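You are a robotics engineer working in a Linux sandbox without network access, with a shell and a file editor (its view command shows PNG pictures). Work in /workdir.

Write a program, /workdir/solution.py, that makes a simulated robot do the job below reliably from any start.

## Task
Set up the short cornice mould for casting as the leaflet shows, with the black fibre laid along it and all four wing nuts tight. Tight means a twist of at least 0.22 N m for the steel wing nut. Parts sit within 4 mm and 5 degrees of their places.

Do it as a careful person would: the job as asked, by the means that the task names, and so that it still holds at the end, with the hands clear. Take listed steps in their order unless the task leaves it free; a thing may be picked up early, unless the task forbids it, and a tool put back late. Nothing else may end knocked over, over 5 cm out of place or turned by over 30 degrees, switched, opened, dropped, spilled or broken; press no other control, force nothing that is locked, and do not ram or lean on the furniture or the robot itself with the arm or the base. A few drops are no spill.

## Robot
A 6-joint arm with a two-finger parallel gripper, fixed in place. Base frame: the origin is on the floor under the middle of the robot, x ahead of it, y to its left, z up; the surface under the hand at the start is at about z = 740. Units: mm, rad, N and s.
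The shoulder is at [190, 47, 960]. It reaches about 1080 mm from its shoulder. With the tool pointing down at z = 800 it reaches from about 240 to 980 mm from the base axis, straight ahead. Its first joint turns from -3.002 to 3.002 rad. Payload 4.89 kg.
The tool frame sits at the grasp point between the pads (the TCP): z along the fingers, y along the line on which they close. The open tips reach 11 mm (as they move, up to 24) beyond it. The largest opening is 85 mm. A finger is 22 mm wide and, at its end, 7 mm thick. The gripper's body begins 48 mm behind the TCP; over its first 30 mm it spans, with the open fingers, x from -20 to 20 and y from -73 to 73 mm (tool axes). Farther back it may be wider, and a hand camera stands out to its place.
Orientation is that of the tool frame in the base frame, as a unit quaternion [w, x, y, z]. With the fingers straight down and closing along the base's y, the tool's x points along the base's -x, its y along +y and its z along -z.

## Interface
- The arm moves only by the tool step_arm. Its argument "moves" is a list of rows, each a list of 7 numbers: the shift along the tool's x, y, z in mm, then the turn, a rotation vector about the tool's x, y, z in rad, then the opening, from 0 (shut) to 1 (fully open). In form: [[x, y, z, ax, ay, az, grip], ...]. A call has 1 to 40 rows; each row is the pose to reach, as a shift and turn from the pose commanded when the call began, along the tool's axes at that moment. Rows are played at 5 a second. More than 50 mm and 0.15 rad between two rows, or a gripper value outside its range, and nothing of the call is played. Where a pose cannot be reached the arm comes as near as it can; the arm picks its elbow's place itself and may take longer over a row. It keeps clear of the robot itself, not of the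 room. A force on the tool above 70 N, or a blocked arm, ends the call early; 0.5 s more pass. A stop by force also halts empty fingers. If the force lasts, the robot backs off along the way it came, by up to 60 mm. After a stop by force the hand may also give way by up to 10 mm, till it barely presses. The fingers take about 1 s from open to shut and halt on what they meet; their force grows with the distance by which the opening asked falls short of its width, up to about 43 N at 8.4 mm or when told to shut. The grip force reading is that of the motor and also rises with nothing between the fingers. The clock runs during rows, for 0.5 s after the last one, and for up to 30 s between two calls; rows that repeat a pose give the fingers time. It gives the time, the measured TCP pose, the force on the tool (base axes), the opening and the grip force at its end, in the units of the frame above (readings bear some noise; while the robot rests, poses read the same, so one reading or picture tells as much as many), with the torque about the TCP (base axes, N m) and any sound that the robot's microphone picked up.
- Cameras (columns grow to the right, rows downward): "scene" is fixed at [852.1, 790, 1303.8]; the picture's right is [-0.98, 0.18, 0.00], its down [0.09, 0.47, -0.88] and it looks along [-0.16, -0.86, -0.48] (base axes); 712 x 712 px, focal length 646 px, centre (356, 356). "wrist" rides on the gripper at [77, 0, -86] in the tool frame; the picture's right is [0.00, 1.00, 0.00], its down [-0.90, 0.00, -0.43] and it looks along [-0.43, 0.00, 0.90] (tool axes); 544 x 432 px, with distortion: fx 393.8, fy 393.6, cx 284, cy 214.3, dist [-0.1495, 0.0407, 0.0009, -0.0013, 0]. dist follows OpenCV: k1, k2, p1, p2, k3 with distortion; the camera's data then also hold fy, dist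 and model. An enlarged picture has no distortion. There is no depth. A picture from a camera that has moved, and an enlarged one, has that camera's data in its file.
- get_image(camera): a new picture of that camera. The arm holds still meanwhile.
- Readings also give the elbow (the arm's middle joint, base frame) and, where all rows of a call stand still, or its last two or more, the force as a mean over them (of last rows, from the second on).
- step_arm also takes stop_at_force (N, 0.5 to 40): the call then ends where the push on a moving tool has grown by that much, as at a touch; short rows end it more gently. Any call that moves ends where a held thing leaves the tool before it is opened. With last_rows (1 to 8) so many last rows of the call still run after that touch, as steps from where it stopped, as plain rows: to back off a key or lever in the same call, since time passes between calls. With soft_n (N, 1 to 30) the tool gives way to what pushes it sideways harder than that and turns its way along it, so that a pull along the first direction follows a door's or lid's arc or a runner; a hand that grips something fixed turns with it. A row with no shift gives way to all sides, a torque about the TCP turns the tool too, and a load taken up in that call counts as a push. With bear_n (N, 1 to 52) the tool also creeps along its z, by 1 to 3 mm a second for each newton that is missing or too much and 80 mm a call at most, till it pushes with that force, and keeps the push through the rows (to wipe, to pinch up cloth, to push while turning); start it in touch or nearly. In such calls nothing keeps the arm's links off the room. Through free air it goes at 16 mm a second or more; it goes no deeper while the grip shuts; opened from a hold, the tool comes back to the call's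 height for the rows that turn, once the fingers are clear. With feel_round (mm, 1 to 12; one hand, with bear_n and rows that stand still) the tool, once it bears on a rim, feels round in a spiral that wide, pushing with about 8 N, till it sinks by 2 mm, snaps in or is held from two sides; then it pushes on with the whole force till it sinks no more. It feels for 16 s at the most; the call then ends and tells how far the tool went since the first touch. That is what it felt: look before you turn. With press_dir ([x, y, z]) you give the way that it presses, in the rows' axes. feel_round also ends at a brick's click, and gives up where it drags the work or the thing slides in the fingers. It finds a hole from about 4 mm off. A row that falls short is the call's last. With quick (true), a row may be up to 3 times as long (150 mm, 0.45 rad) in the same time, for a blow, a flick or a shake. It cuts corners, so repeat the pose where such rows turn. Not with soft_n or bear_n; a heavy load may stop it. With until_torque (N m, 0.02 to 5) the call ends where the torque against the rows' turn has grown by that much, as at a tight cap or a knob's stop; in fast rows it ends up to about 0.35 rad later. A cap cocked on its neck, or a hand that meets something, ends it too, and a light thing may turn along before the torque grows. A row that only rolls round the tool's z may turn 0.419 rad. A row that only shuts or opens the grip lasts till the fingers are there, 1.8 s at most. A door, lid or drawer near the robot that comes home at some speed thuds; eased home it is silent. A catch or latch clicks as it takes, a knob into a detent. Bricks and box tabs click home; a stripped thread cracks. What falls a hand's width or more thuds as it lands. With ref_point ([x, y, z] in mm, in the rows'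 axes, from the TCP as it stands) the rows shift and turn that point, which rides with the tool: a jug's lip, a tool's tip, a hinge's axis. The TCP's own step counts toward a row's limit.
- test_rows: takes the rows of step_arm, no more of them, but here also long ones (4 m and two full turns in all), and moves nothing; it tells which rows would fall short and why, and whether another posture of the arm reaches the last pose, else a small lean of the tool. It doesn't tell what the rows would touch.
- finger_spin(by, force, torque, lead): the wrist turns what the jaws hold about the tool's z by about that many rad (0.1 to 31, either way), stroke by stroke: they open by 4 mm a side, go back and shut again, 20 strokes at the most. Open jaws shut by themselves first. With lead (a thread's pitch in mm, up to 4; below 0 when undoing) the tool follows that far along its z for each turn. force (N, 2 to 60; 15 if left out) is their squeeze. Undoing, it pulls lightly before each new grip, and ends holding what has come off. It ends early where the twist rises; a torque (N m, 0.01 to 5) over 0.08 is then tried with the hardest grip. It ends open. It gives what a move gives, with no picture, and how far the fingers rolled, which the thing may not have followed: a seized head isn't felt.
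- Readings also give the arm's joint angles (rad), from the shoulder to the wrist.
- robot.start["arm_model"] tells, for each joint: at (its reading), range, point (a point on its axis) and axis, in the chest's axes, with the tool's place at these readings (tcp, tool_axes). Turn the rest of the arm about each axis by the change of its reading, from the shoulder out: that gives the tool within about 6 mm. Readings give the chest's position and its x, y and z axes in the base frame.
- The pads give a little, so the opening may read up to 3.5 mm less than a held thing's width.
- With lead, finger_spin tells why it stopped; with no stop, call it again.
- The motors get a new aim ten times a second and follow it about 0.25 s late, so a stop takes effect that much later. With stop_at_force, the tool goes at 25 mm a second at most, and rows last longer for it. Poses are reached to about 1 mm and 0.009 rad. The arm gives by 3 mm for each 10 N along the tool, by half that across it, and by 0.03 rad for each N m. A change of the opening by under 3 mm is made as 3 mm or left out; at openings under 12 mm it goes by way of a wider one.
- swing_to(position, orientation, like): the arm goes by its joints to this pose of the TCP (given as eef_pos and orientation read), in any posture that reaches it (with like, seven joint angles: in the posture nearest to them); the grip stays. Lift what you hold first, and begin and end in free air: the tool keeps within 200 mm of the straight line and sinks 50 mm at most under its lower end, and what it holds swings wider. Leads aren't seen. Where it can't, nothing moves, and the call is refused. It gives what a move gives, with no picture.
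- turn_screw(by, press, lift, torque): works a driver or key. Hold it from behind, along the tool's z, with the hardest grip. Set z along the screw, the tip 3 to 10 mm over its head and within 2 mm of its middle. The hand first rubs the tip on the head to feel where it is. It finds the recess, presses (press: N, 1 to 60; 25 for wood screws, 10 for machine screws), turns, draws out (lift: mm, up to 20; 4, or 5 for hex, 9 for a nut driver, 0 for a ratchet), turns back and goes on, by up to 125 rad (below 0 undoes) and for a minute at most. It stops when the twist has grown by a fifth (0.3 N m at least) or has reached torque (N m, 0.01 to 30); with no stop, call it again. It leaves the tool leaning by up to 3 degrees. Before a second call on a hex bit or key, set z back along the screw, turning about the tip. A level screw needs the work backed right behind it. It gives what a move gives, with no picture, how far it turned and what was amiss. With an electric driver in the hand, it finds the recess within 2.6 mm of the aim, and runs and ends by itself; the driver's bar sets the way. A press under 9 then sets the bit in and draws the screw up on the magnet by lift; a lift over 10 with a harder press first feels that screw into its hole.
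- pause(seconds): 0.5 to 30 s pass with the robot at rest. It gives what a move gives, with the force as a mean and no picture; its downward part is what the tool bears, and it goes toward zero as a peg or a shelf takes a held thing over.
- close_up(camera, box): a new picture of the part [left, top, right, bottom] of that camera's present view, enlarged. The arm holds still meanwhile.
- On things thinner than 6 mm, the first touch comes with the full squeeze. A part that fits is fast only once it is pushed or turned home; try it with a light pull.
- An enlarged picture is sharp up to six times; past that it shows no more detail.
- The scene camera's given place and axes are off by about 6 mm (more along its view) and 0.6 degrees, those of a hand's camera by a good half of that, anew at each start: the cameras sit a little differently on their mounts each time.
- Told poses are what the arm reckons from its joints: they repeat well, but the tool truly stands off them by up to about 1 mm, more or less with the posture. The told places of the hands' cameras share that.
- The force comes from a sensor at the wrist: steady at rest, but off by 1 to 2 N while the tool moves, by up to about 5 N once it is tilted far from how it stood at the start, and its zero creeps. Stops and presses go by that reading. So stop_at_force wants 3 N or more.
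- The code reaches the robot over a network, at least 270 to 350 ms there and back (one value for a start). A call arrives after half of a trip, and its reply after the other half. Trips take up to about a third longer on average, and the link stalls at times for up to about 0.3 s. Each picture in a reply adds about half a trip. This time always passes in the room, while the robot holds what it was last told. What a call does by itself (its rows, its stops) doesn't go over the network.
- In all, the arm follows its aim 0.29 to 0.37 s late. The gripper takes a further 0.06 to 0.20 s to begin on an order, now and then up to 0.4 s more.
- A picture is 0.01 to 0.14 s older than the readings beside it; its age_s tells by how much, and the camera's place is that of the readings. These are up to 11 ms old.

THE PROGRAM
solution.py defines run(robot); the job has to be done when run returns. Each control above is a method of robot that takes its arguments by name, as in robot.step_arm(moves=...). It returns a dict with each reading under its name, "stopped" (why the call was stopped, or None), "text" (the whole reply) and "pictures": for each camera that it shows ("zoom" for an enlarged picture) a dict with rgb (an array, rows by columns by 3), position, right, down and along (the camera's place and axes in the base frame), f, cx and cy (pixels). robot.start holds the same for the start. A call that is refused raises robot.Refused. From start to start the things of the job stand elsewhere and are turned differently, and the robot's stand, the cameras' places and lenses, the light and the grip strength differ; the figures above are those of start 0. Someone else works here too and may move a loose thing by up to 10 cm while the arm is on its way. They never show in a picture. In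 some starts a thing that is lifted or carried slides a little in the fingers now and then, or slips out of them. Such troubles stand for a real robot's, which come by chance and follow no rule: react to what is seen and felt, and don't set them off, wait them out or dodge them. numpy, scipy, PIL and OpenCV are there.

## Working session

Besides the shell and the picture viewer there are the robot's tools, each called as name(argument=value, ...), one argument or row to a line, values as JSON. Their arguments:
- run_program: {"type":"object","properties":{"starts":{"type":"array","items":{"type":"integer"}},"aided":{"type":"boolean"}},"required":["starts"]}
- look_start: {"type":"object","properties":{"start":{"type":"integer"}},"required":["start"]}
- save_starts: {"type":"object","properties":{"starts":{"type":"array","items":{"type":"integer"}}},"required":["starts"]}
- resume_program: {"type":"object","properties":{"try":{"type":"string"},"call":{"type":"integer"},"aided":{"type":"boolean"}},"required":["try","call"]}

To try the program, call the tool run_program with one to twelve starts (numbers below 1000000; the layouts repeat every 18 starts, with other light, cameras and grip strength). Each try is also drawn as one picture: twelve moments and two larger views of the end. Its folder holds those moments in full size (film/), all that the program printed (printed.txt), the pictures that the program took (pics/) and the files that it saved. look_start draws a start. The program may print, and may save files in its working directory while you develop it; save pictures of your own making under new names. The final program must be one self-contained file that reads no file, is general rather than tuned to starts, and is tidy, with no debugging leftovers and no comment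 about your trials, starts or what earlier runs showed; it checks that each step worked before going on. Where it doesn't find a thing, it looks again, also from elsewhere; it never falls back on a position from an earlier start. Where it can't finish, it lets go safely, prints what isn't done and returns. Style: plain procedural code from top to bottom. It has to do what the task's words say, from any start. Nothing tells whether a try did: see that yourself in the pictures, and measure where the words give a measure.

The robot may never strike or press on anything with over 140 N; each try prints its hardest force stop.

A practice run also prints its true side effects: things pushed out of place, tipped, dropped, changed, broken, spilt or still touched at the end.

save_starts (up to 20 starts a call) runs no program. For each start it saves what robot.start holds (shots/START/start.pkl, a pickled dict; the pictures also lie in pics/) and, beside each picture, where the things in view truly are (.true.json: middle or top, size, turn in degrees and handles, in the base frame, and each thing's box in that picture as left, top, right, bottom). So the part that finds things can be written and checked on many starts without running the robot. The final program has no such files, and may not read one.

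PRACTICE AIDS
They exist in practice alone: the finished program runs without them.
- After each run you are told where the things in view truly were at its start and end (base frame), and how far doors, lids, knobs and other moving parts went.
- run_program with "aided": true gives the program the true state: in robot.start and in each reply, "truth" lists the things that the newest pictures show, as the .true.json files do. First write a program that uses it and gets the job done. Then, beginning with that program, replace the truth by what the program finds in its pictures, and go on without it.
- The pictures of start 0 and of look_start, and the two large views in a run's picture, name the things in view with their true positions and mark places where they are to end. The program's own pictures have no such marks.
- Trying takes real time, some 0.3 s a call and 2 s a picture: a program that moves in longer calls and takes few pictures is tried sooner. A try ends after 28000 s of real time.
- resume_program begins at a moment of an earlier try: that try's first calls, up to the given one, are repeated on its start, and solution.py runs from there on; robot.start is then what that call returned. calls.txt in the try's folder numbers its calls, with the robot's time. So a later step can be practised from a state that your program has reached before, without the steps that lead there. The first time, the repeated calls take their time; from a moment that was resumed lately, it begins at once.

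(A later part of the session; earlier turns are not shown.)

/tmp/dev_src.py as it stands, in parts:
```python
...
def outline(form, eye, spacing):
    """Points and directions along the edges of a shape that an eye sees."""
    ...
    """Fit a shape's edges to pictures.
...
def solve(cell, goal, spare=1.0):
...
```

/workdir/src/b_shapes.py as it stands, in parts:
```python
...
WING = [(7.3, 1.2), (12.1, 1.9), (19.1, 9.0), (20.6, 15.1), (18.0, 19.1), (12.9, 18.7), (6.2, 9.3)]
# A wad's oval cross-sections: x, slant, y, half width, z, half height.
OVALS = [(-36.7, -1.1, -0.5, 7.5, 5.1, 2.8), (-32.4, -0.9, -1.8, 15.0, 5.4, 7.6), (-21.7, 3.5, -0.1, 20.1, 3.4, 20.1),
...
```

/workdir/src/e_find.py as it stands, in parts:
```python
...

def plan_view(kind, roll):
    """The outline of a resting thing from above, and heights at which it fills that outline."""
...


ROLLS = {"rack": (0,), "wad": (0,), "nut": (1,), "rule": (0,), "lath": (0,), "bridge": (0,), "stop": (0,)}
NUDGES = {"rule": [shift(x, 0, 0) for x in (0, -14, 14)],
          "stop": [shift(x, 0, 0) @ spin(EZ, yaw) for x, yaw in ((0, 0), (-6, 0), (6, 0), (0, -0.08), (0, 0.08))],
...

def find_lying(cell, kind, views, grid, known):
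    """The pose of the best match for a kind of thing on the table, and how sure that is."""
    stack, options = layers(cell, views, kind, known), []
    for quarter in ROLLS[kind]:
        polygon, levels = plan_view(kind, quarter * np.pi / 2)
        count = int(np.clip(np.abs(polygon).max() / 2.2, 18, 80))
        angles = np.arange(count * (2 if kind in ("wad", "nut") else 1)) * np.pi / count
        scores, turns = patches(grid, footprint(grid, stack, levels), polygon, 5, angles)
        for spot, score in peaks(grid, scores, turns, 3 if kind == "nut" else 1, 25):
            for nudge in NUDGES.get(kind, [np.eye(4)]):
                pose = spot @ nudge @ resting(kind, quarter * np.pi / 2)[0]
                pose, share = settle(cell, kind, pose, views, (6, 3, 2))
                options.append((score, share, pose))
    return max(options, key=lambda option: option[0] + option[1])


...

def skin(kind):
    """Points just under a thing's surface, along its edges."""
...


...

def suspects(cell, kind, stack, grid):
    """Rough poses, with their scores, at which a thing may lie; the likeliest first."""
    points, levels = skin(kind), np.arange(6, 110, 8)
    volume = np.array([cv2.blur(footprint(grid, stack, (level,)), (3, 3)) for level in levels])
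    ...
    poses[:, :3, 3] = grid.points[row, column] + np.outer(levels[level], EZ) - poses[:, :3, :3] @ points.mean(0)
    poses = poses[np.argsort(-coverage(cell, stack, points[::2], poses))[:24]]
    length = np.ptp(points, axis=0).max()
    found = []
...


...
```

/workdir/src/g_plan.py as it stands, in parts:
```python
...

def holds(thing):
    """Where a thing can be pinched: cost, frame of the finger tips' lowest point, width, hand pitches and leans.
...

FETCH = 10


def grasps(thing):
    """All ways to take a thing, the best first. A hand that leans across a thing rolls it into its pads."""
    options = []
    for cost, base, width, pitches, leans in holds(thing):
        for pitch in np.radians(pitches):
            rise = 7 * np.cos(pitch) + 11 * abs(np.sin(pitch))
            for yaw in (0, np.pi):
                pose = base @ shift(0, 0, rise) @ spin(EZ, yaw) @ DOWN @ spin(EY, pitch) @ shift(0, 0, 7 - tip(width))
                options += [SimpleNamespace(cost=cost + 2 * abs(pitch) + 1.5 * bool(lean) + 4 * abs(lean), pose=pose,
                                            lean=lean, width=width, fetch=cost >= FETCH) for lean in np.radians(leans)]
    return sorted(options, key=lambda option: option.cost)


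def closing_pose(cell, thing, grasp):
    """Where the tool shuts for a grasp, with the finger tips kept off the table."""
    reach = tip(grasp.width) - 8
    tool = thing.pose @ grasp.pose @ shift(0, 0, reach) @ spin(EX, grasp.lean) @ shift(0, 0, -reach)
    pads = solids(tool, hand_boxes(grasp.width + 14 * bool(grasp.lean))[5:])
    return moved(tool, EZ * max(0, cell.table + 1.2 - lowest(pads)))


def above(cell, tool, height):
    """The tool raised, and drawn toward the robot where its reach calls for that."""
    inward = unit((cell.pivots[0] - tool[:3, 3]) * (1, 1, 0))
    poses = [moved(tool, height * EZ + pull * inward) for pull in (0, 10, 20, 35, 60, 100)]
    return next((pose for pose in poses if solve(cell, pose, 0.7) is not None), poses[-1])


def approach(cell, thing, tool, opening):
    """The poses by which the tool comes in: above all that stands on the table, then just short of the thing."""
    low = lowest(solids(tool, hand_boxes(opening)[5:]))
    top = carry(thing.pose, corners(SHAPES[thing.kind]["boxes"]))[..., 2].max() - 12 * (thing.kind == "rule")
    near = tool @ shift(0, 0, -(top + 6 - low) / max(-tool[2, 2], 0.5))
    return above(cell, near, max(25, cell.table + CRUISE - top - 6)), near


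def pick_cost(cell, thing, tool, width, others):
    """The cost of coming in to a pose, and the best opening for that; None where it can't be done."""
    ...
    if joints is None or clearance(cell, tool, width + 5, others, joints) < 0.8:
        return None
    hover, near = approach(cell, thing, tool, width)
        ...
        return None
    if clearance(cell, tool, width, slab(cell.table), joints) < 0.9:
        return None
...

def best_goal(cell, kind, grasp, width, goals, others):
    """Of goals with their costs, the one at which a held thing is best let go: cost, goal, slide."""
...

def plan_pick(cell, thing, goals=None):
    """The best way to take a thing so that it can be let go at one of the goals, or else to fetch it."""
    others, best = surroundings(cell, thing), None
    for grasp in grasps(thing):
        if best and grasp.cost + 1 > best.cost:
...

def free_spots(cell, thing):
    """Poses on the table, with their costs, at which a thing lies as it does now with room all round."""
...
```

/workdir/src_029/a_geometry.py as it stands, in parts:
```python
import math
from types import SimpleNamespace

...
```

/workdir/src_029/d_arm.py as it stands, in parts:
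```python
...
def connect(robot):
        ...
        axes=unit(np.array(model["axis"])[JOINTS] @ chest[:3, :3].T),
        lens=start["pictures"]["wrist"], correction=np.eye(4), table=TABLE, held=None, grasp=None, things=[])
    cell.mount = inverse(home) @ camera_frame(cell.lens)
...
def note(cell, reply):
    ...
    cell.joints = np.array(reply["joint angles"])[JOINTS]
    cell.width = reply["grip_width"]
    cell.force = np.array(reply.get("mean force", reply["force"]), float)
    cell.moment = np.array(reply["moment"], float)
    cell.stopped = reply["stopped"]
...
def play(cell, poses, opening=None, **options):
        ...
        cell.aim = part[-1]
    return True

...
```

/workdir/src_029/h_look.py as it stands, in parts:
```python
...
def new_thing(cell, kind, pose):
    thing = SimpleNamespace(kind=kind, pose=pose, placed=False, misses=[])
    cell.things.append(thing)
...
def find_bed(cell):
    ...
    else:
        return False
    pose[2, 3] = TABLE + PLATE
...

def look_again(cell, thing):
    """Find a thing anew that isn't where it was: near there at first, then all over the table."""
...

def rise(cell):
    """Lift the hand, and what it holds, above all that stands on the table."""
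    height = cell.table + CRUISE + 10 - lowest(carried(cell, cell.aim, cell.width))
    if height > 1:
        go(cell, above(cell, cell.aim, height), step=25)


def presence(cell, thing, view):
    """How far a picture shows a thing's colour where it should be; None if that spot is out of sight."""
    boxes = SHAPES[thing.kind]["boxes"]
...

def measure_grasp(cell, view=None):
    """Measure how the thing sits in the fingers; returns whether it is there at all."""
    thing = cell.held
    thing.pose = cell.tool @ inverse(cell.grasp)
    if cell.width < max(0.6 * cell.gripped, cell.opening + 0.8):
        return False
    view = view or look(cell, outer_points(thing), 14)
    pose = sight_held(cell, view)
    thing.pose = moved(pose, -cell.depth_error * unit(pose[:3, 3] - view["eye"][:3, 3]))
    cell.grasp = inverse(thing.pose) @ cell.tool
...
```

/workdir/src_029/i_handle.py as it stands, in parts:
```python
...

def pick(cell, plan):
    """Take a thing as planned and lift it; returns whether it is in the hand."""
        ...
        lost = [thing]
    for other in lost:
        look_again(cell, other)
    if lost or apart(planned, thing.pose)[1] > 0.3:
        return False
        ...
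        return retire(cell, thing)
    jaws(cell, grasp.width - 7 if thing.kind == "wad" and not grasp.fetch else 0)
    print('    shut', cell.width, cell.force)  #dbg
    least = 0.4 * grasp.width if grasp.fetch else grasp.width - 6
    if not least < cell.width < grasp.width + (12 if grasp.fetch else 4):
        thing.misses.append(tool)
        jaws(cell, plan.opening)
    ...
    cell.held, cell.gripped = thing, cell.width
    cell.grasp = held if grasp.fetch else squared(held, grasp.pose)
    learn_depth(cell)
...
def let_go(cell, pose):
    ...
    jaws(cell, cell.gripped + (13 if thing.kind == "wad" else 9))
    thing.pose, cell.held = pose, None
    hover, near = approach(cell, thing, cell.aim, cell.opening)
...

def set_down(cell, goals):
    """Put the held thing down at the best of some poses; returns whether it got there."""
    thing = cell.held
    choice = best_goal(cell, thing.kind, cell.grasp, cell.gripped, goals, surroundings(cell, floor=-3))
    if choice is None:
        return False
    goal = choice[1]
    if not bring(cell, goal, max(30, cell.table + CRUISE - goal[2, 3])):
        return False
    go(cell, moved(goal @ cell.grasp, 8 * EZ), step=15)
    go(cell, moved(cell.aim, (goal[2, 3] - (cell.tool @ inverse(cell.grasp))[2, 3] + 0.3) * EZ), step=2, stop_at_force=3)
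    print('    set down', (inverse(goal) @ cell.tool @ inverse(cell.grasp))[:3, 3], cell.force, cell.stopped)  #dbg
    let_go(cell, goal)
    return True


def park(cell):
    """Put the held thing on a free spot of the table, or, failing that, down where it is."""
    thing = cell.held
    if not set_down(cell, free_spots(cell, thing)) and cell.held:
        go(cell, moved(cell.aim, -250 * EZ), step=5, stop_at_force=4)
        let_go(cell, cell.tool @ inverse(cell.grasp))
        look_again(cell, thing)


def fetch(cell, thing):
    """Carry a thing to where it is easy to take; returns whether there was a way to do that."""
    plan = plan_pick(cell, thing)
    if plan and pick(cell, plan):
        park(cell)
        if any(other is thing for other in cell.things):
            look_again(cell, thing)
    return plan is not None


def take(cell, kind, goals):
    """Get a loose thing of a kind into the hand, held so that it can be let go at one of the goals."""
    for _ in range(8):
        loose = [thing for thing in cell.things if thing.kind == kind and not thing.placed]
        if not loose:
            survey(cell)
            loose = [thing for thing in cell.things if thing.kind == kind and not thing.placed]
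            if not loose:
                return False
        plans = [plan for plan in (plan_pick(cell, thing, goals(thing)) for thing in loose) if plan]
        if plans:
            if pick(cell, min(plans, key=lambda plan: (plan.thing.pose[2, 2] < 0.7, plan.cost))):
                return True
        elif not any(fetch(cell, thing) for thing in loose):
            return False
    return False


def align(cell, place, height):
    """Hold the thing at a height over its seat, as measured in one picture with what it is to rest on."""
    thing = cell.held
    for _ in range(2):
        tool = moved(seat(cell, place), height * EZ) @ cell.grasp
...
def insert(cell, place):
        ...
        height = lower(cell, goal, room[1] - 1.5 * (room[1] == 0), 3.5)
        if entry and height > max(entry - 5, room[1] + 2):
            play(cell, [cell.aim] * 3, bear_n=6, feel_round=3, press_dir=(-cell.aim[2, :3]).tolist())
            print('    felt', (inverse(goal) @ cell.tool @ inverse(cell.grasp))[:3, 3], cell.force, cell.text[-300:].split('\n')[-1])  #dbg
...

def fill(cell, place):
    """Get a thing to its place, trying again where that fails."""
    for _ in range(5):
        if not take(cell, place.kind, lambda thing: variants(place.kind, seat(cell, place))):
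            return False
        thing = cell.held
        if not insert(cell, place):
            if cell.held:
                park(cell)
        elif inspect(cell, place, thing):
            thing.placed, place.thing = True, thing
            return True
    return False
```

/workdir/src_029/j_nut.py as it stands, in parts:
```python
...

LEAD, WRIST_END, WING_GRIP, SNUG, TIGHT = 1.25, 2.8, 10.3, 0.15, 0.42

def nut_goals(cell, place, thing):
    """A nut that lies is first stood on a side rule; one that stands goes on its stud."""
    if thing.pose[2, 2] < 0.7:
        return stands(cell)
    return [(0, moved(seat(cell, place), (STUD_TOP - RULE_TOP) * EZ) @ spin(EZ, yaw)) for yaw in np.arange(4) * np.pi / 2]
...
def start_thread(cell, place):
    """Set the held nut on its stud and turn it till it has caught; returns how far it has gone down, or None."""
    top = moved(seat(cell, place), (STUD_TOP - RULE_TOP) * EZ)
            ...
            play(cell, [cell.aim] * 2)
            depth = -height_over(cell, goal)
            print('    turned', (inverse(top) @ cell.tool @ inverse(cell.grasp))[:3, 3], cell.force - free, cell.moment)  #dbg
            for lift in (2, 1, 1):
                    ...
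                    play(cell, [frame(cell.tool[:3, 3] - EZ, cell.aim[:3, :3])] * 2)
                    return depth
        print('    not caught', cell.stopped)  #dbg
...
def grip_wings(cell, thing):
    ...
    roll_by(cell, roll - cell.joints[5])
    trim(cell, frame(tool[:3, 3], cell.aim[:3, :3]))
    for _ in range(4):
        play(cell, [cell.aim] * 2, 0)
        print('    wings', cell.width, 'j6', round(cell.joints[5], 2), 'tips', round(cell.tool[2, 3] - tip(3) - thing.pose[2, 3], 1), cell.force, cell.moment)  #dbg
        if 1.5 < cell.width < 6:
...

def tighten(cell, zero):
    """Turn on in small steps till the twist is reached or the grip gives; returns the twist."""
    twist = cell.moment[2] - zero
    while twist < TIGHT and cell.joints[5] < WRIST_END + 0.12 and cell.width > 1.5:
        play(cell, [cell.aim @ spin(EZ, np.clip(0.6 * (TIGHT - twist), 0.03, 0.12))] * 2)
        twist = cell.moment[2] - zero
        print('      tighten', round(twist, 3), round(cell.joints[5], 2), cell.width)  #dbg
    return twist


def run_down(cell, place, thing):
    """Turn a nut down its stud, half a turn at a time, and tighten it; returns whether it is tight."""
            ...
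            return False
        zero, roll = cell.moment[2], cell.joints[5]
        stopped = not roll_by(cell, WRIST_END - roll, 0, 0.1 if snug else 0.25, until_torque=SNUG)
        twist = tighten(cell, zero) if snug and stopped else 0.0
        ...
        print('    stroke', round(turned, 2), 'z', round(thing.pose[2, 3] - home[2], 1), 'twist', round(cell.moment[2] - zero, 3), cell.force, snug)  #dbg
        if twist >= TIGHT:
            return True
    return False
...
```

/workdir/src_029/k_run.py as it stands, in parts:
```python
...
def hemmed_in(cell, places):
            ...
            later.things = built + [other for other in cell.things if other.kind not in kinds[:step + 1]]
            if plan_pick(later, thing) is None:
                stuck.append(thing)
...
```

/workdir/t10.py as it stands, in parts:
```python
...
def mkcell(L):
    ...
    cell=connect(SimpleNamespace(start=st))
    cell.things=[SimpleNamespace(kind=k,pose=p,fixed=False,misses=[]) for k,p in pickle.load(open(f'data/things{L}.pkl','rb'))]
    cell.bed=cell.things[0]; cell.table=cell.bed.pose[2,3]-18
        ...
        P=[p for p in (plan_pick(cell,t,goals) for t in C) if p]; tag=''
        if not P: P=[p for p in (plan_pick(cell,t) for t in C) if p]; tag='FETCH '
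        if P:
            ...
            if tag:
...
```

```bash
cd /workdir && python3 - <<'E'
from ed import *
s=open('src/g_plan.py').read()
i=s.index('def holds('); j=s.index('def above(')
s=s[:i].rstrip('\n')+'''
FETCH = 10
# A bar's width, its lower and upper face, the heights and spots at which it is pinched, and the cost of a spot.
BARS = {"rule": (30, 0, 42, (19, 25), (0, -15, 15), 0.1),
        "stop": (12, 0, 48, (29, 35), (0, -12, 12, -24, 24), 0.05),
        "lath": (14, 0, 20, (4, 9), range(-160, 161, 20), 0.025),
        "bridge": (18, 16, 30, (13.5, 19), range(-75, 76, 15), 0.05)}


def hold(cost, base, width, pitches=PITCHES, leans=(0,), rough=False):
    """Where a thing can be pinched: base is the frame of the finger tips' lowest point.

    A hold that costs FETCH or more only serves to get the thing to a better spot or pose.
    In a rough one the thing may turn as the fingers shut.
    """
    return SimpleNamespace(cost=cost, base=base, width=width, pitches=pitches, leans=leans, rough=rough)


def bar_holds(thing):
    width, low, high, levels, spots, rate = BARS[thing.kind]
    holds = [hold(abs(x) * rate + abs(z - levels[0]) / 4, shift(x, 0, z), width, leans=LEANS) for z in levels for x in spots]
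    for quarter in (1, 2, 3) if thing.pose[2, 2] < 0.9 else ():
        across, deep = (high - low, width) if quarter % 2 else (width, high - low)
        holds += [hold(FETCH + abs(x) * rate + short / 4, shift(x, 0, (low + high) / 2) @ spin(EX, quarter * np.pi / 2)
                       @ shift(0, 0, deep / 2 - min(deep - 1.5, 23) + short), across, leans=LEANS[:5])
                  for x in spots for short in (0, 3)]
    return holds


def stands_up(thing):
    return thing.pose[2, 2] > 0.97


def nut_holds(thing):
    """Across the tips of the wings."""
    if stands_up(thing):
        return [hold(0, shift(0, 0, 7) @ spin(EZ, np.pi / 2), 41, (0,))]
    if abs(thing.pose[2, 0]) > 0.45:
        return []
    bottom = carry(thing.pose, skin("nut"))[:, 2].min() - 0.8
    level = frame(np.r_[carry(thing.pose, WING_TIPS.mean(0))[:2], bottom]) @ spin(EZ, heading(thing.pose[:3, 0]) + np.pi / 2)
    return [hold(abs(x) / 4 + up / 3, inverse(thing.pose) @ level @ shift(x, 0, tips_gap(thing) + up), 41)
            for x in (0, -4.5, 4.5, -8.5, 8.5) for up in (0, 2.5)]


def tips_gap(thing):
    """How far the finger tips stay off the table; they must brush it to get hold of a wing that lies on it."""
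    if thing.kind != "nut":
        return 1.2
    low = carry(thing.pose, WING_TIPS)[:, 2].min() - carry(thing.pose, skin("nut"))[:, 2].min()
    return float(np.clip(low - 5, -0.3, 1.2))


def rough_holds(thing):
    """From above, for a small thing that lies anyhow."""
    points, holds = carry(thing.pose, skin(thing.kind)), []
    along = heading(thing.pose[:3, 2 if thing.kind == "pin" else 0])
    for yaw in np.arange(12) * np.pi / 12:
        for aside in (0, -6, 6):
            level = frame(points.mean(0)) @ spin(EZ, along + yaw) @ shift(aside, 0, 0)
            local = carry(inverse(level), points)
            local = local[abs(local[:, 0]) < 12]
            low, high = local.min(0) - 0.8, local.max(0) + 0.8
            for share in (0.1, 0.35, 0.55):
                base = level @ shift(0, (low[1] + high[1]) / 2, low[2] + share * (high[2] - low[2]))
                holds.append(hold(FETCH + 2 * abs(np.sin(2 * yaw)) + abs(aside) / 4 + 6 * share,
                                  inverse(thing.pose) @ base, high[1] - low[1], rough=True))
    return holds


def holds(thing):
    if thing.kind in BARS:
        return bar_holds(thing)
    if thing.kind == "pin":
        return rough_holds(thing) + [hold(0.3 * (low - 34), shift(0, 0, low) @ spin(EZ, yaw), 14, PITCHES + (-62, 62))
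                                     for low in (34, 38) for yaw in np.arange(12) * np.pi / 12 + heading(thing.pose[2])]
    return rough_holds(thing) + (nut_holds(thing) if thing.kind == "nut" else [hold(0, shift(-9, 0, 2.5), 40)])


def grasps(thing, fetching):
    """All ways to take a thing from above, the best first. A hand that leans across a bar rolls it into its pads."""
    options = []
    for spot in [spot for spot in holds(thing) if fetching or spot.cost < FETCH]:
        for pitch in np.radians(spot.pitches):
            rise = 7 * np.cos(pitch) + 11 * abs(np.sin(pitch))
            pose = spot.base @ shift(0, 0, rise) @ DOWN @ spin(EY, pitch) @ shift(0, 0, 7 - tip(spot.width))
            cost = spot.cost + 2 * abs(pitch)
            if thing.kind == "nut" and not spot.rough:
                x, _, z = carry(inverse(pose), WING_TIPS).T
                bite = min(11 - abs(x).max(), tip(spot.width) - z.max())
                cost += 3 / bite if bite > 1.2 else np.inf
            if cost < np.inf and (thing.pose @ pose)[2, 2] < -0.4:
                options += [SimpleNamespace(cost=cost + 1.5 * bool(lean) + 4 * abs(lean), pose=pose @ half, lean=lean,
                                            width=spot.width, rough=spot.rough)
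                            for half in (np.eye(4), HALF_TURN) for lean in np.radians(spot.leans)]
    return sorted(options, key=lambda option: option.cost)


HALF_TURN = spin(EZ, np.pi)


def closing_pose(cell, thing, grasp):
    """Where the tool shuts for a grasp, with the finger tips kept off the table."""
    reach = tip(grasp.width) - 8
    tool = thing.pose @ grasp.pose @ shift(0, 0, reach) @ spin(EX, grasp.lean) @ shift(0, 0, -reach)
    pads = solids(tool, hand_boxes(grasp.width + 14 * bool(grasp.lean))[5:])
    return moved(tool, EZ * max(0, cell.table + tips_gap(thing) - lowest(pads)))


'''+s[j:]
open('src/g_plan.py','w').write(s)
sub('b_shapes.py','# A wad\'s oval','WING_TIPS = np.array([(side * 20.6, 0, 15.1) for side in SIDES])\n# A wad\'s oval')
sub('g_plan.py','''    low = lowest(solids(tool, hand_boxes(opening)[5:]))
''','''    if thing.kind in BARS and abs(thing.pose[2, 0]) > 0.7:
        return above(cell, tool @ shift(0, 0, -90), 25), tool @ shift(0, 0, -75)
    low = lowest(solids(tool, hand_boxes(opening)[5:]))
''')
sub('g_plan.py','slab(cell.table), joints) < 0.9:','slab(cell.table), joints) < tips_gap(thing) - 0.3:')
func('g_plan.py','best_goal','''
def steep_goals(kind, grasp, goals):
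    """The goals at which the hand would still point down well enough."""
    least = 0.05 if kind == "nut" else 0.4
    return [(cost, goal) for cost, goal in goals if goal[2, :3] @ grasp[:3, 2] < -least]


def best_goal(cell, kind, grasp, width, goals, others):
    """Of goals with their costs, the one at which a held thing is best let go: cost, goal, slide."""
    best = None
    for cost, goal in sorted(steep_goals(kind, grasp, goals), key=lambda option: option[0]):
        if best and cost + 0.3 > best[0] and cost > 0:
            break
        result = place_cost(cell, kind, grasp, width, goal, others)
        if result and (best is None or cost + result[0] < best[0]):
            best = cost + result[0], goal, result[1]
    return best
''')
func('g_plan.py','plan_pick','''
def plan_pick(cell, thing, goals=None, fetching=False):
    """The best way to take a thing so that it can be let go at one of the goals, if there are any."""
    others, best = surroundings(cell, thing), None
    for grasp in grasps(thing, fetching):
        if best and grasp.cost + 1 > best.cost:
            break
        if goals is not None and not steep_goals(thing.kind, grasp.pose, goals):
            continue
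        tool = closing_pose(cell, thing, grasp)
        held = grasp.pose if grasp.lean else inverse(thing.pose) @ tool
        raised = apart(held, grasp.pose)[0]
        taking = raised < 7 and pick_cost(cell, thing, tool, grasp.width, others[:-1])
        if not taking:
            continue
        cost = grasp.cost + taking[0] + 0.2 * raised + 3 * sum(
            distance < 6 and angle < 0.15 for distance, angle in (apart(tool, other) for other in thing.misses))
        if goals and (best is None or cost < best.cost):
            placing = best_goal(cell, thing.kind, held, grasp.width, goals, others if not fetching else lowered(others))
            cost += placing[0] if placing else np.inf
        if cost < (best.cost if best else np.inf):
            best = SimpleNamespace(cost=cost, thing=thing, grasp=grasp, opening=taking[1])
    return best
''')
sub('g_plan.py','''    others, best = surroundings(cell, thing), None
''','''    others, best = surroundings(cell, thing, floor=-3), None
''')
sub('g_plan.py','others if not fetching else lowered(others))','others)')
func('g_plan.py','free_spots','''
def free_spots(cell, thing, ways):
    """The best poses on the table, with their costs, at which a thing rests in one of some ways with room all round."""
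    others = np.concatenate([surroundings(cell, thing)[:-1], solids(cell.bed.pose, box(230, 130, 60)[None])])
    boxes, spots = SHAPES[thing.kind]["boxes"], []
    for way in ways:
        rest = resting(thing.kind, way)[0]
        for spot in chart(cell.bed.pose @ shift(0, -50, -PLATE), (560, 160), 40).points.reshape(-1, 3):
            reach = np.linalg.norm((spot - cell.pivots[0])[:2])
            for yaw in np.arange(12) * np.pi / 6 if 480 < reach < 800 else ():
                pose = frame(spot) @ spin(EZ, yaw) @ rest
                room = gap(solids(pose, boxes), others, 80)
                if room > 25 and (abs(carry(inverse(cell.bed.pose) @ pose, corners(boxes))[..., :2]) < (600, 245)).all():
                    spots.append(((80 - room) / 10 + np.linalg.norm(spot - thing.pose[:3, 3]) / 300, pose))
    spots = sorted(spots, key=lambda option: option[0])[:60 * len(ways)]
    return [(0.1 + cost - spots[0][0], pose) for cost, pose in spots]


def parking(cell, thing):
    """Lists of free spots for a thing, the most useful first.

    A bar that has fallen over is stood on its end, to be taken by its other faces; a pin on its head is toppled.
    """
    now = frame(axes=thing.pose[:3, :3])
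    if thing.kind in BARS:
        choices = [[np.eye(4)], [spin(EY, side * np.pi / 2) for side in SIDES], [spin(EX, k * np.pi / 2) for k in (1, 2, 3)]]
    elif thing.kind == "pin" and now[2, 2] < -0.5:
        choices = [[spin(axis, side) @ now for axis in (EX, EY) for side in SIDES]]
    else:
        choices = [[np.eye(4) if thing.kind == "wad" or now[2, 2] > 0.9 else now]]
    return (free_spots(cell, thing, ways) for ways in choices)
''')
func('e_find.py','resting','''
def resting(kind, way):
    """A thing that is turned in some way, on the table round the origin, and its size as it lies."""
    points = carry(way, corners(SHAPES[kind]["boxes"]).reshape(-1, 3))
    low, high = points.min(0), points.max(0)
    return frame(-(low + high) * (0.5, 0.5, 0) - low * EZ) @ way, high - low
''')
func('e_find.py','plan_view','''
def plan_view(kind):
    """A thing as it is laid out: its pose, its outline from above, and heights at which it fills that outline."""
    rest, size = resting(kind, spin(EX, np.pi / 2 * (kind == "nut")))
    if kind == "wad":
        return rest, TEARDROP, (6, 11)
    if kind == "nut":
        return rest, carry(rest, [(x, 0, z) for x, z in mirrored([(7.5, 0)] + WING)])[:, :2], (7.5,)
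    height = {"rule": RULE_TOP, "stop": NOTCH_Z}.get(kind, size[2])
    return rest, rectangle(*size[:2] / 2), (height * (0.65 if kind == "bridge" else 0.3), height * 0.9)
''')
sub('e_find.py','''ROLLS = {"rack": (0,), "wad": (0,), "nut": (1,), "rule": (0,), "lath": (0,), "bridge": (0,), "stop": (0,)}\n''','')
func('e_find.py','find_lying','''
def find_lying(cell, kind, views, grid, known):
    """The pose of the best match for a kind of thing on the table, and how sure that is."""
    rest, polygon, levels = plan_view(kind)
    count = int(np.clip(np.abs(polygon).max() / 2.2, 18, 80))
    angles = np.arange(count * (2 if kind in ("wad", "nut") else 1)) * np.pi / count
    scores, turns = patches(grid, footprint(grid, layers(cell, views, kind, known), levels), polygon, 5, angles)
    options = []
    for spot, score in peaks(grid, scores, turns, 3 if kind == "nut" else 1, 25):
        for nudge in NUDGES.get(kind, [np.eye(4)]):
            pose, share = settle(cell, kind, spot @ nudge @ rest, views, (6, 3, 2))
            options.append((score, share, pose))
    return max(options, key=lambda option: option[0] + option[1])
''')
sub('e_find.py','def suspects(cell, kind, stack, grid):','def suspects(cell, thing, stack, grid):')
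sub('e_find.py','points, levels = skin(kind), np.arange(6, 110, 8)','points, levels = skin(thing.kind), np.arange(6, 110, 8)')
sub('e_find.py','''    poses = poses[np.argsort(-coverage(cell, stack, points[::2], poses))[:24]]
''','''    poses = np.array([thing.pose, *poses[np.argsort(-coverage(cell, stack, points[::2], poses))[:24]]])
''')
sub('e_find.py','def skin(kind):','@functools.lru_cache(maxsize=None)\ndef skin(kind):')
sub('a_geometry.py','import math\n','import functools\nimport math\n')

# ---- h_look
sub('h_look.py','placed=False, misses=[])','placed=False, odd=False, examined=False, misses=[])')
func('h_look.py','look_again','''
def orbit(cell, target, distance, points=None, margin=0):
    """Pictures of a spot from three sides, enlarged to some points if any are given."""
    rolls = (2.1, 0, -2.1) if cell.joints[5] > 0 else (-2.1, 0, 2.1)
    return [look(cell, points, margin) for roll in rolls if visit(cell, target, distance, roll, -0.2)]


def record_mould(cell):
    """Keep pictures of the mould, on which a wing nut that has fallen shows only as a change."""
    cell.before = [view for x in (-100, 100) for view in orbit(cell, carry(cell.bed.pose, (x, 0, 20)), 290)]


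def mould_changes(cell, thing):
    views = [(look(cell), before) for before in cell.before if travel(cell, before["tool"], 85)]
    return [layer_of(view, novelty(view, before, cell.bed.pose[2, 3] + 25) * (0.3 + 0.7 * tint(cell, view, "nut")),
                     masks(cell, ("nut",), thing)) for view, before in views]


def searches(cell, thing):
    """Layers and grids in which to look for a thing: near where it was, on the mould, and all over the table."""
    spot, known = np.r_[middle(thing)[:2], cell.table], masks(cell, lookalikes(thing.kind), thing)
    near = layers(cell, orbit(cell, spot, 380), thing.kind, known)
    yield near, chart(frame(spot), (280, 280), 2.5)
    if thing.kind == "nut" and cell.before:
        yield mould_changes(cell, thing), chart(cell.bed.pose @ shift(0, 0, -PLATE), (240, 140), 2.5)
    for nudge in (0, 60):
        yield layers(cell, sweep(cell, nudge), thing.kind, known), whole_table(cell)


def look_again(cell, thing):
    """Find a thing anew that isn't where it was, or as it was; returns whether it was found."""
    print('  look again', thing.kind)  #dbg
    rise(cell)
    length = np.ptp(skin(thing.kind), axis=0).max()
    for stack, grid in searches(cell, thing):
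        for guess, score in suspects(cell, thing, stack, grid) if stack else ():
            print('    suspect', (inverse(cell.bed.pose) @ guess)[:3, 3], round(float(score), 2))  #dbg
            if score < 0.5:
                break
            points = carry(guess, skin(thing.kind))
            views = orbit(cell, points.mean(0), 170 + 0.5 * length, points, 15)
            close = layers(cell, views, thing.kind, masks(cell, lookalikes(thing.kind), thing))
            pose, share = recognise(cell, thing, guess, stack + close, views)
            print('    seen', round(share, 2), (inverse(cell.bed.pose) @ pose)[:3, 3], 'up', np.round(pose[2, :3], 2).tolist(), 'yaw', round(np.degrees(heading((inverse(cell.bed.pose) @ pose)[:3, 0]))))  #dbg
            if share > 0.55:
                thing.pose, thing.odd, thing.examined = levelled(thing.kind, pose), True, True
                return True
    forget(cell, thing)
    return False


def levelled(kind, pose):
    """The pose set straight, where it is nearly so."""
    up = pose[:3, np.argmax(abs(pose[2, :3]))]
    slant = np.cross(up * np.sign(up[2]), EZ)
    if np.linalg.norm(slant) > {"wad": 0.15, "nut": 0.06, "pin": 0.03}.get(kind, 0.012):
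        return pose
    centre = frame(carry(pose, skin(kind).mean(0)))
    return centre @ frame(axes=turn(slant)) @ inverse(centre) @ pose
''')
func('h_look.py','rise','''
def rise(cell):
    """Lift the hand, and what it holds, above all that stands on the table."""
    height, others = max(0, cell.table + CRUISE + 10 - lowest(carried(cell, cell.aim, cell.width))), surroundings(cell)
    while height < 120 and gap(carried(cell, moved(cell.aim, height * EZ), cell.width), others) < 10:
        height += 10
    if height > 1:
        go(cell, above(cell, cell.aim, height), step=25)
''')
func('h_look.py','refit','''
def refit(cell, thing, views):
    """Measure a thing that lies loose; returns whether the pictures show it as it was."""
    pose, share = settle(cell, thing.kind, thing.pose, views, (6, 3, 2, 1), thing)
    if thing.kind == "pin":
        free, better, _ = fit(SHAPES["pin"], thing.pose, views, (3, 3, 3, 0.1, 0.1, 0.1), (5, 3, 2, 1), blockers(cell, thing))
        if better > share + 0.08:
            pose, share = free, better
    print('    refit', thing.kind, round(share, 2), (inverse(thing.pose) @ pose)[:3, 3], 1000 * turn_of(inverse(thing.pose) @ pose))  #dbg
    if share > (0.65 if thing.kind == "wad" else 0.79):
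        thing.pose = pose
        return True
    return thing.examined and share > 0.4 and apart(pose, thing.pose)[0] < 3
''')
func('h_look.py','measure_grasp','''
def measure_grasp(cell, view=None):
    """Measure how the thing sits in the fingers."""
    thing = cell.held
    view = view or look(cell, outer_points(thing), 14)
    pose = sight_held(cell, view)
    thing.pose = moved(pose, -cell.depth_error * unit(pose[:3, 3] - view["eye"][:3, 3]))
    cell.grasp = inverse(thing.pose) @ cell.tool
''')
sub('d_arm.py','held=None, grasp=None, things=[])','held=None, grasp=None, things=[],\n        before=[], shaken=False)')
sub('d_arm.py','''    cell.width = reply["grip_width"]
''','''    cell.width = reply["grip_width"]
    cell.squeeze = reply["gripper_force"]  #dbg
''')

# ---- i_handle
sub('i_handle.py','''    jaws(cell, grasp.width - 7 if thing.kind == "wad" and not grasp.fetch else 0)
    print('    shut', cell.width, cell.force)  #dbg
    least = 0.4 * grasp.width if grasp.fetch else grasp.width - 6
    if not least < cell.width < grasp.width + (12 if grasp.fetch else 4):
''','''    jaws(cell, WAD_GRIP if thing.kind == "wad" and not grasp.rough else 0)
    print('    shut', cell.width, cell.squeeze, cell.force)  #dbg
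    least = cell.opening + 2 if grasp.rough or thing.kind == "wad" else grasp.width - 6
    if not least < cell.width < grasp.width + (12 if grasp.rough else 4):
''')
sub('i_handle.py','held if grasp.fetch else','held if grasp.rough else')
sub('i_handle.py','def pick(cell, plan):','WAD_GRIP = 27.0\n\n\ndef pick(cell, plan):')
sub('i_handle.py','''    for other in lost:
        look_again(cell, other)
''','''    for other in lost:
        look_again(cell, other)
''')
func('i_handle.py','holding','''
def gripping(cell):
    return cell.width > max(cell.gripped - 6, cell.opening + 1.5)


def holding(cell, view=None):
    """Check the grasp. A thing that has turned in the fingers is put down; one that has slipped out is looked for."""
    thing = cell.held
    thing.pose = cell.tool @ inverse(cell.grasp)
    if gripping(cell):
        measure_grasp(cell, view)
        return True
    jaws(cell, cell.opening)
    print('    LOST', thing.kind, cell.width, (inverse(cell.bed.pose) @ thing.pose)[:3, 3])  #dbg
    if cell.width > cell.opening + 2:
        cell.gripped = cell.width
        rise(cell)
        park(cell)
    else:
        cell.held, cell.shaken = None, True
        thing.pose = moved(thing.pose, EZ * (cell.table - outer_points(thing)[:, 2].min()))
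        look_again(cell, thing)
    return False
''')
sub('i_handle.py','thing.pose, cell.held = pose, None','thing.pose, thing.examined, thing.misses, cell.held = pose, False, [], None')
func('i_handle.py','set_down','''
def set_down(cell, goals):
    """Put the held thing down at the best of some poses; returns whether it got there."""
    thing = cell.held
    choice = best_goal(cell, thing.kind, cell.grasp, cell.gripped, goals, surroundings(cell, floor=-3))
    if choice is None:
        return False
    goal = choice[1]
    if not bring(cell, goal, max(30, cell.table + CRUISE - lowest(solids(goal, SHAPES[thing.kind]["boxes"])))):
        return False
    go(cell, moved(goal @ cell.grasp, 10 * EZ), step=15)
    if not holding(cell):
        return False
    if thing.kind in BARS:
        trim(cell, moved(goal @ cell.grasp, 6 * EZ))
    lower(cell, goal, 0.3, 3)
    let_go(cell, frame(np.r_[(cell.tool @ inverse(cell.grasp))[:2, 3], goal[2, 3]], goal[:3, :3]))
    return True
''')
func('i_handle.py','park','''
def park(cell):
    """Put the held thing on a free spot of the table, or, failing that, down where it is."""
    thing = cell.held
    parked = any(set_down(cell, goals) or not cell.held for goals in parking(cell, thing))
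    if not parked:
        go(cell, moved(cell.aim, -250 * EZ), step=5, stop_at_force=4)
        let_go(cell, cell.tool @ inverse(cell.grasp))
    if not thing.examined and (thing.kind in ("nut", "pin") or not parked):
        look_again(cell, thing)
''')
func('i_handle.py','fetch','''
def fetch(cell, thing):
    """Carry a thing to where it is easier to take; returns whether there was a way to do that."""
    plan = next(filter(None, (plan_pick(cell, thing, goals, True) for goals in parking(cell, thing))), None)
    print('  fetch', thing.kind, bool(plan))  #dbg
    if plan and pick(cell, plan):
        park(cell)
    return plan is not None
''')
func('i_handle.py','take','''
def take(cell, kind, goals):
    """Get a loose thing of a kind into the hand, held so that it can be let go at one of the goals.

    One that has been moved or dropped comes first, as it may lie in the way.
    """
    for _ in range(10):
        loose = [thing for thing in cell.things if thing.kind == kind and not thing.placed]
        if not loose:
            if not look_again(cell, new_thing(cell, kind, cell.bed.pose @ shift(0, 0, -PLATE))):
                return False
            continue
        for group in ([thing for thing in loose if thing.odd], loose):
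            plans = [plan for plan in (plan_pick(cell, thing, goals(thing)) for thing in group) if plan]
            if plans and pick(cell, min(plans, key=lambda plan: plan.cost)):
                return True
            if plans or any(fetch(cell, thing) for thing in group):
                break
        else:
            return False
    return False
''')
sub('i_handle.py','''        if entry and height > max(entry - 5, room[1] + 2):
''','''        if not gripping(cell):
            return holding(cell)
        if entry and height > max(entry - 5, room[1] + 2):
''')
func('i_handle.py','inspect','''
def seated(cell, place, thing, distance=3.2, angle=0.06):
    error = inverse(cell.bed.pose @ place.pose) @ nearest_variant(thing.kind, thing.pose, cell.bed.pose @ place.pose)
    return np.linalg.norm(error[:3, 3]) < distance and abs(heading(error[:3, 0])) < angle and error[2, 2] > 0.98


def inspect(cell, place, thing):
    """Measure a thing at its place; returns whether it sits there."""
    thing.pose = nearest_variant(thing.kind, thing.pose, cell.bed.pose @ place.pose)
    views = [look(cell, outer_points(thing), 15)]
    if visit(cell, middle(thing), 300 if thing.kind in ("rule", "lath") else 190, lean=0.3):
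        views.append(look(cell, outer_points(thing), 15))
    give = (3, 3, 1, 0.1, 0.05, 0.1) if thing.kind == "wad" else (3, 1.5, 0.4, 0.01, 0.002, 0.01)
    pose, share, _ = fit(SHAPES[thing.kind], thing.pose, views, give, (5, 3, 2, 1), blockers(cell, thing))
    error = inverse(cell.bed.pose @ place.pose) @ pose  #dbg
    print('    inspect', place.name, round(share, 2), error[:3, 3], np.degrees(turn_of(error)))  #dbg
    if share > 0.7:
        thing.pose = grooved(cell, pose, views, thing) if thing.kind == "rule" else pose
    elif look_again(cell, thing):
        thing.pose = nearest_variant(thing.kind, thing.pose, cell.bed.pose @ place.pose)
    else:
        return False
    return seated(cell, place, thing)
''')
func('i_handle.py','fill','''
def fill(cell, place):
    """Get a thing to its place, trying again where that fails."""
    for _ in range(6):
        if not take(cell, place.kind, lambda thing: variants(place.kind, seat(cell, place))):
            return False
        thing = cell.held
        if not insert(cell, place) and cell.held:
            park(cell)
        elif seated(cell, place, thing, 6, 0.1) and inspect(cell, place, thing):
            thing.placed, place.thing = True, thing
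            return True
        thing.odd = True
    return False
''')
# ---- j_nut
sub('j_nut.py','2.8, 10.3, 0.15, 0.42','2.8, 10.3, 0.15, 0.38')
sub('j_nut.py','''    if thing.pose[2, 2] < 0.7:
        return stands(cell)''','''    if not stands_up(thing):
        return stands(cell)''')
sub('j_nut.py','''    trim(cell, frame(tool[:3, 3], cell.aim[:3, :3]))
    for _ in range(4):
''','''    trim(cell, frame(tool[:3, 3], cell.aim[:3, :3]))
    cell.untwisted = cell.moment[2]
    for _ in range(4):
''')
sub('j_nut.py','''        zero, roll = cell.moment[2], cell.joints[5]
''','''        zero, roll = cell.untwisted, cell.joints[5]
''')
func('j_nut.py','tighten','''
def tighten(cell, zero):
    """Turn on in small steps till the twist is reached or the grip gives; returns the greatest twist."""
    twist = most = cell.moment[2] - zero
    while most - 0.1 < twist < TIGHT and cell.joints[5] < WRIST_END + 0.12 and 1.5 < cell.width < 7:
        play(cell, [cell.aim @ spin(EZ, np.clip(0.6 * (TIGHT - twist), 0.04, 0.12))] * 2)
        twist = cell.moment[2] - zero
        most = max(most, twist)
        print('      tighten', round(twist, 3), round(cell.joints[5], 2), cell.width)  #dbg
    return most
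''')
sub('j_nut.py','''        if twist >= TIGHT:
''','''        if twist >= TIGHT - 0.06:
''')
func('j_nut.py','fasten','''
def screw_home(cell, place, thing):
    """Run a nut that has caught down its stud; returns whether it is tight and seen to sit on the rule."""
    for _ in range(3):
        tight = run_down(cell, place, thing)
        play(cell, [cell.aim] * 3, 48)
        go(cell, moved(cell.aim, 35 * EZ), step=12)
        if not see_nut(cell, thing):
            return False
        if tight and thing.pose[2, 3] < seat(cell, place)[2, 3] + 2.5:
            return True
    return False


def fasten(cell, place):
    """Get a wing nut on to its stud and tight."""
    if not cell.before:
        record_mould(cell)
    for _ in range(8):
        if not take(cell, "nut", lambda thing: nut_goals(cell, place, thing)):
            return False
        thing = cell.held
        if not stands_up(thing):
            if set_down(cell, stands(cell)):
                spot = np.r_[thing.pose[:2, 3], cell.bed.pose[2, 3] + RULE_TOP]
                thing.pose, thing.odd = frame(spot) @ spin(EZ, heading(thing.pose[:3, 0])), True
        elif start_thread(cell, place):
            spot = seat(cell, place)[:3, 3] + (STUD_TOP - RULE_TOP - 1.1) * EZ
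            thing.pose = frame(spot) @ spin(EZ, heading((cell.tool @ inverse(cell.grasp))[:3, 0]))
            cell.held, thing.placed, place.thing = None, True, thing
            return screw_home(cell, place, thing)
        if cell.held:
            park(cell)
    return False
''')
func('j_nut.py','see_nut','''
def see_nut(cell, thing):
    """Measure how high a nut sits on its stud and how it is turned; returns whether it is there."""
    view = look(cell, outer_points(thing), 10)
    fits = [fit(SHAPES["nut"], thing.pose @ spin(EZ, yaw), [view], (0.5, 0.5, 1, 0, 0, 0.3), (3, 2, 1, 0.6))
            for yaw in np.arange(8) * np.pi / 8]
    pose, share, _ = max(fits, key=lambda option: option[1])
    print('    see nut', round(share, 2), (inverse(thing.pose) @ pose)[:3, 3], 1000 * turn_of(inverse(thing.pose) @ pose))  #dbg
    if share > 0.5:
        thing.pose = frame(np.r_[thing.pose[:2, 3], pose[2, 3]], pose[:3, :3])
    return share > 0.5
''')
sub('j_nut.py','returns how far it has gone down, or None."""','returns whether it has."""')
sub('j_nut.py','return None','return False',3)
sub('j_nut.py','''            depth = -height_over(cell, goal)
''','')
sub('j_nut.py','return depth','return True')
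sub('k_run.py','if plan_pick(later, thing) is None:','if plan_pick(later, thing, fetching=True) is None:')
E
sed -i 's/fixed=False,misses=\[\])/fixed=False,misses=[],placed=False,odd=False,examined=False)/; s/plan_pick(cell,t) for t in C/plan_pick(cell,t,next(parking(cell,t)),True) for t in C/; s/S=free_spots(cell,t);/S=next(parking(cell,t));/; s/surroundings(cell,t)); tag/surroundings(cell,t,floor=-3)); tag/' t10.py
(python3 t10.py 0 1 2 3 4 5 6 7 8 > /tmp/a & python3 t10.py 9 10 11 12 13 14 15 16 17 > /tmp/b; wait; cat /tmp/a /tmp/b) | cut -c1-420
```

```text
0 10s FETCH 60 [-319.6 -210.4] wad:c19.2 t40 l0 w57+20 x-2
1 9s nut:c4.4 t40 l0 w41+20 x0 | FETCH 60 [530.1 -52.9] nut:c12.9 t10 l0 w14+20 x3 | FETCH 60 [-359.6 -130.4] wad:c13.9 t10 l0 w71+12 x-1 | bridge:c4.7 t0 l0 w18+20 x-75 | FETCH 60 [520. -50.] pin:c21.4 t50 l0 w13+9 x-6
2 5s nut:c3.7 t30 l0 w41+20 x-0 | bridge:c2.8 t40 l0 w18+20 x-11 | bridge:c4.3 t22 l8 w18+16 x6
3 6s FETCH 60 [556.6  20.1] nut:c5.6 t20 l0 w41+5 x0
4 9s nut:c6.8 t0 l0 w41+5 x0 | FETCH 60 [-399.6 -170.4] wad:c13.8 t30 l0 w71+14 x-1
5 6s FETCH 60 [ 529.8 -133.8] nut:c12.9 t10 l0 w14+20 x-3 | FETCH 60 [ 529.9 -131.8] nut:c13.8 t30 l0 w14+20 x9 | stop:c5.2 t17 l-17 w12+16 x0 | FETCH 60 [-400.4 -170.4] wad:c12.8 t10 l0 w71+14 x-1
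6 4s 
7 6s FETCH 60 [520.6 120.5] nut:c6.4 t0 l0 w41+20 x-0 | bridge:c5.5 t30 l-28 w18+20 x-3
8 12s FETCH 60 [ 440.5 -170.1] wad:c13.8 t30 l0 w71+14 x-1 | FETCH 60 [-360.5 -210.1] wad:c14.3 t40 l0 w71+14 x-1
9 13s wad:c2.4 t30 l0 w40+20 x-1 | bridge:c4.7 t0 l0 w18+20 x75
10 5s pin:c4.5 t17 l0 w14+9 x-0
11 5s FETCH 60 [-400.4 -130.4] wad:c13.3 t20 l0 w71+14 x-1
12 14s nut:c6.4 t0 l0 w41+5 x-0 | bridge:c8.6 t8 l-8 w18+12 x-45
13 9s lath:c3.9 t0 l0 w14+5 x0 | bridge:c3.5 t13 l-8 w18+20 x-3 | bridge:c5.9 t10 l0 w18+20 x72
14 7s 
15 5s nut:c4.9 t0 l0 w41+20 x-0
16 5s nut:c4.6 t0 l0 w41+7 x0
17 6s nut:c4.2 t0 l0 w41+5 x-0 | FETCH 60 [ 117.7 -199.7] nut:c3.8 t30 l0 w41+20 x-0
```

```bash
cd /workdir
python3 - <<'E'
from t10 import *
cell=mkcell(1)
pl=mould()
for p in pl:
    if p.kind!='pin':
        t=[t for t in cell.things if t.kind==p.kind and not t.fixed][0]; t.fixed=True; t.pose=seat(cell,p); p.thing=t
for t in cell.things:
    if t.kind=='pin':
        print((inverse(cell.bed.pose)@t.pose)[:3,3], t.pose[2,:3], np.linalg.norm(t.pose[:2,3]-[60,0]))
        for p in pl[-4:]:
            P=plan_pick(cell,t,variants('pin',seat(cell,p)))
            print('   ',p.name,P and (round(P.cost,1),np.degrees(np.arccos(-P.grasp.pose[2,2])).round()))
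E
```

```text
[325.1 269.3 -18. ] [0. 0. 1.] 1033.4605218250585
    far left pin None
    near left pin None
    far right pin None
    near right pin None
[342.4  28.9 -17.9] [ 0. -0.  1.] 802.0964693206348
    far left pin (np.float64(2.3), np.float64(0.0))
    near left pin (np.float64(2.3), np.float64(0.0))
    far right pin (np.float64(2.3), np.float64(0.0))
    near right pin (np.float64(2.3), np.float64(0.0))
[ 468.1 -183.3  -18. ] [-0. -0.  1.] 651.7409478524083
    far left pin (np.float64(1.3), np.float64(0.0))
    near left pin (np.float64(1.3), np.float64(0.0))
    far right pin (np.float64(1.3), np.float64(0.0))
    near right pin (np.float64(1.3), np.float64(0.0))
[ 418.3 -170.7  -18. ] [-0.  0.  1.] 639.6891681737067
    far left pin (np.float64(1.3), np.float64(0.0))
    near left pin (np.float64(1.3), np.float64(0.0))
    far right pin (np.float64(1.3), np.float64(0.0))
    near right pin (np.float64(1.3), np.float64(0.0))
```

```bash
cd /workdir && python3 - <<'E'
from t10 import *
cell=mkcell(1)
pl=mould()
for p in pl:
    if p.kind!='pin':
        t=[t for t in cell.things if t.kind==p.kind and not t.fixed][0]; t.fixed=True; t.pose=seat(cell,p); p.thing=t
t=[t for t in cell.things if t.kind=='pin'][0]
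others=surroundings(cell,t,floor=-3)
n=0
for gr in grasps(t,False):
    tool=closing_pose(cell,t,gr)
    j=solve(cell,tool)
    if j is None: continue
    c=pick_cost(cell,t,tool,gr.width,others[:-1])
    print(round(gr.cost,1),np.degrees(np.arccos(-tool[2,2])).round(),c, round(clearance(cell,tool,19,others[:-1],j),1), round(clearance(cell,tool,14,slab(cell.table),j),1), c and best_goal(cell,'pin',gr.pose,14,variants('pin',seat(cell,pl[-1])),others) is not None)
    n+=1
    if n>24: break
E
```

```text
1.0 30.0 None -19.2 30.0 None
1.0 30.0 None -19.2 30.0 None
1.4 40.0 None -13.0 30.0 None
1.4 40.0 None -13.0 30.0 None
1.4 40.0 None -6.6 30.0 None
1.4 40.0 None -6.6 30.0 None
1.4 40.0 None -1.6 30.0 None
1.4 40.0 None -1.6 30.0 None
1.4 40.0 None -39.8 30.0 None
1.4 40.0 None -39.8 30.0 None
1.4 40.0 None -27.3 30.0 None
1.7 50.0 None -13.0 30.0 None
1.7 50.0 None -13.0 30.0 None
1.7 50.0 None -5.8 30.0 None
1.7 50.0 None -5.8 30.0 None
1.7 50.0 None 0.7 30.0 None
1.7 50.0 None 0.7 30.0 None
1.7 50.0 None -45.1 30.0 None
1.7 50.0 None -45.1 30.0 None
1.7 50.0 None -32.7 30.0 None
1.7 50.0 None -32.7 30.0 None
1.7 50.0 None -23.0 30.0 None
2.2 62.0 None -37.9 0.4 None
2.2 62.0 None -36.6 3.6 None
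2.2 62.0 None -36.6 3.6 None
```

```bash
cd /workdir && python3 - <<'E'
from t10 import *
cell=mkcell(1)
pl=mould()
for p in pl:
    if p.kind!='pin':
        t=[t for t in cell.things if t.kind==p.kind and not t.fixed][0]; t.fixed=True; t.pose=seat(cell,p); p.thing=t
t=[t for t in cell.things if t.kind=='pin'][0]
print((inverse(cell.bed.pose)@cell.things[1].pose)[:3,[0,3]].T, carry(inverse(cell.bed.pose),[60,0,740]))
seen=set()
for gr in grasps(t,False):
    tool=closing_pose(cell,t,gr); j=solve(cell,tool)
    if j is None or gr.cost>1.8 and gr.cost<2.1 or gr.cost>2.3: continue
    B=np.concatenate([solids(tool,hand_boxes(19)),wrist_solids(cell,tool,j)])
    r=min((gap(B[i:i+1],solids(o.pose,SHAPES[o.kind]['boxes'])),i,o.kind) for i in range(len(B)) for o in cell.things if o is not t)
    print(np.degrees(np.arccos(-tool[2,2])).round(),(inverse(cell.bed.pose)@tool)[:3,2],r)
E
```

```text
[[  1.    0.   -0. ]
 [ 85.2 188.7 -18. ]] [ 142.6 -748.   -19. ]
30.0 [ 0.   0.5 -0.9] (np.float64(-19.17767448011867), 12, 'leaflet')
30.0 [ 0.   0.5 -0.9] (np.float64(-19.177674480118664), 8, 'leaflet')
40.0 [ 0.   0.6 -0.8] (np.float64(-13.030420717818288), 11, 'leaflet')
40.0 [ 0.   0.6 -0.8] (np.float64(-13.030420717818288), 7, 'leaflet')
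40.0 [-0.1  0.6 -0.8] (np.float64(-6.6012554624224435), 11, 'leaflet')
40.0 [-0.1  0.6 -0.8] (np.float64(-6.6012554624224435), 7, 'leaflet')
40.0 [-0.3  0.6 -0.8] (np.float64(-1.5664671258734302), 11, 'leaflet')
40.0 [-0.3  0.6 -0.8] (np.float64(-1.5664671258734302), 7, 'leaflet')
40.0 [ 0.4  0.5 -0.8] (np.float64(-39.785549725342285), 8, 'leaflet')
40.0 [ 0.4  0.5 -0.8] (np.float64(-39.785549725342406), 12, 'leaflet')
40.0 [ 0.2  0.6 -0.8] (np.float64(-27.25279424055714), 12, 'leaflet')
50.0 [ 0.1  0.8 -0.6] (np.float64(-13.030420717221887), 11, 'leaflet')
50.0 [ 0.1  0.8 -0.6] (np.float64(-13.030420717221915), 7, 'leaflet')
50.0 [-0.1  0.8 -0.6] (np.float64(-5.788554358329179), 11, 'leaflet')
50.0 [-0.1  0.8 -0.6] (np.float64(-5.788554358329179), 7, 'leaflet')
50.0 [-0.3  0.7 -0.6] (np.float64(0.7161032526072688), 11, 'leaflet')
50.0 [-0.3  0.7 -0.6] (np.float64(0.7161032526072688), 7, 'leaflet')
50.0 [ 0.6  0.5 -0.6] (np.float64(-45.05143636760517), 8, 'leaflet')
50.0 [ 0.6  0.5 -0.6] (np.float64(-45.05143636760517), 12, 'leaflet')
50.0 [ 0.4  0.6 -0.6] (np.float64(-32.65920420658857), 8, 'leaflet')
50.0 [ 0.4  0.6 -0.6] (np.float64(-32.65920420658857), 12, 'leaflet')
50.0 [ 0.2  0.7 -0.6] (np.float64(-22.98877897677243), 12, 'leaflet')
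62.0 [ 0.1  0.9 -0.5] (np.float64(-37.90051094739077), 15, 'rack')
62.0 [-0.2  0.9 -0.5] (np.float64(-36.605537214719725), 14, 'rack')
62.0 [-0.2  0.9 -0.5] (np.float64(-36.605537214719725), 14, 'rack')
62.0 [-0.4  0.8 -0.5] (np.float64(-27.009029739149483), 14, 'rack')
62.0 [-0.4  0.8 -0.5] (np.float64(-27.009029739149483), 14, 'rack')
62.0 [ 0.5  0.7 -0.5] (np.float64(-48.079617679381144), 15, 'stop')
62.0 [ 0.5  0.7 -0.5] (np.float64(-48.079617679381144), 15, 'stop')
62.0 [ 0.3  0.8 -0.5] (np.float64(-38.46832089095973), 15, 'rack')
30.0 [ 0.   0.5 -0.9] (np.float64(-17.146665657655497), 12, 'leaflet')
30.0 [ 0.   0.5 -0.9] (np.float64(-17.146665657655497), 8, 'leaflet')
```

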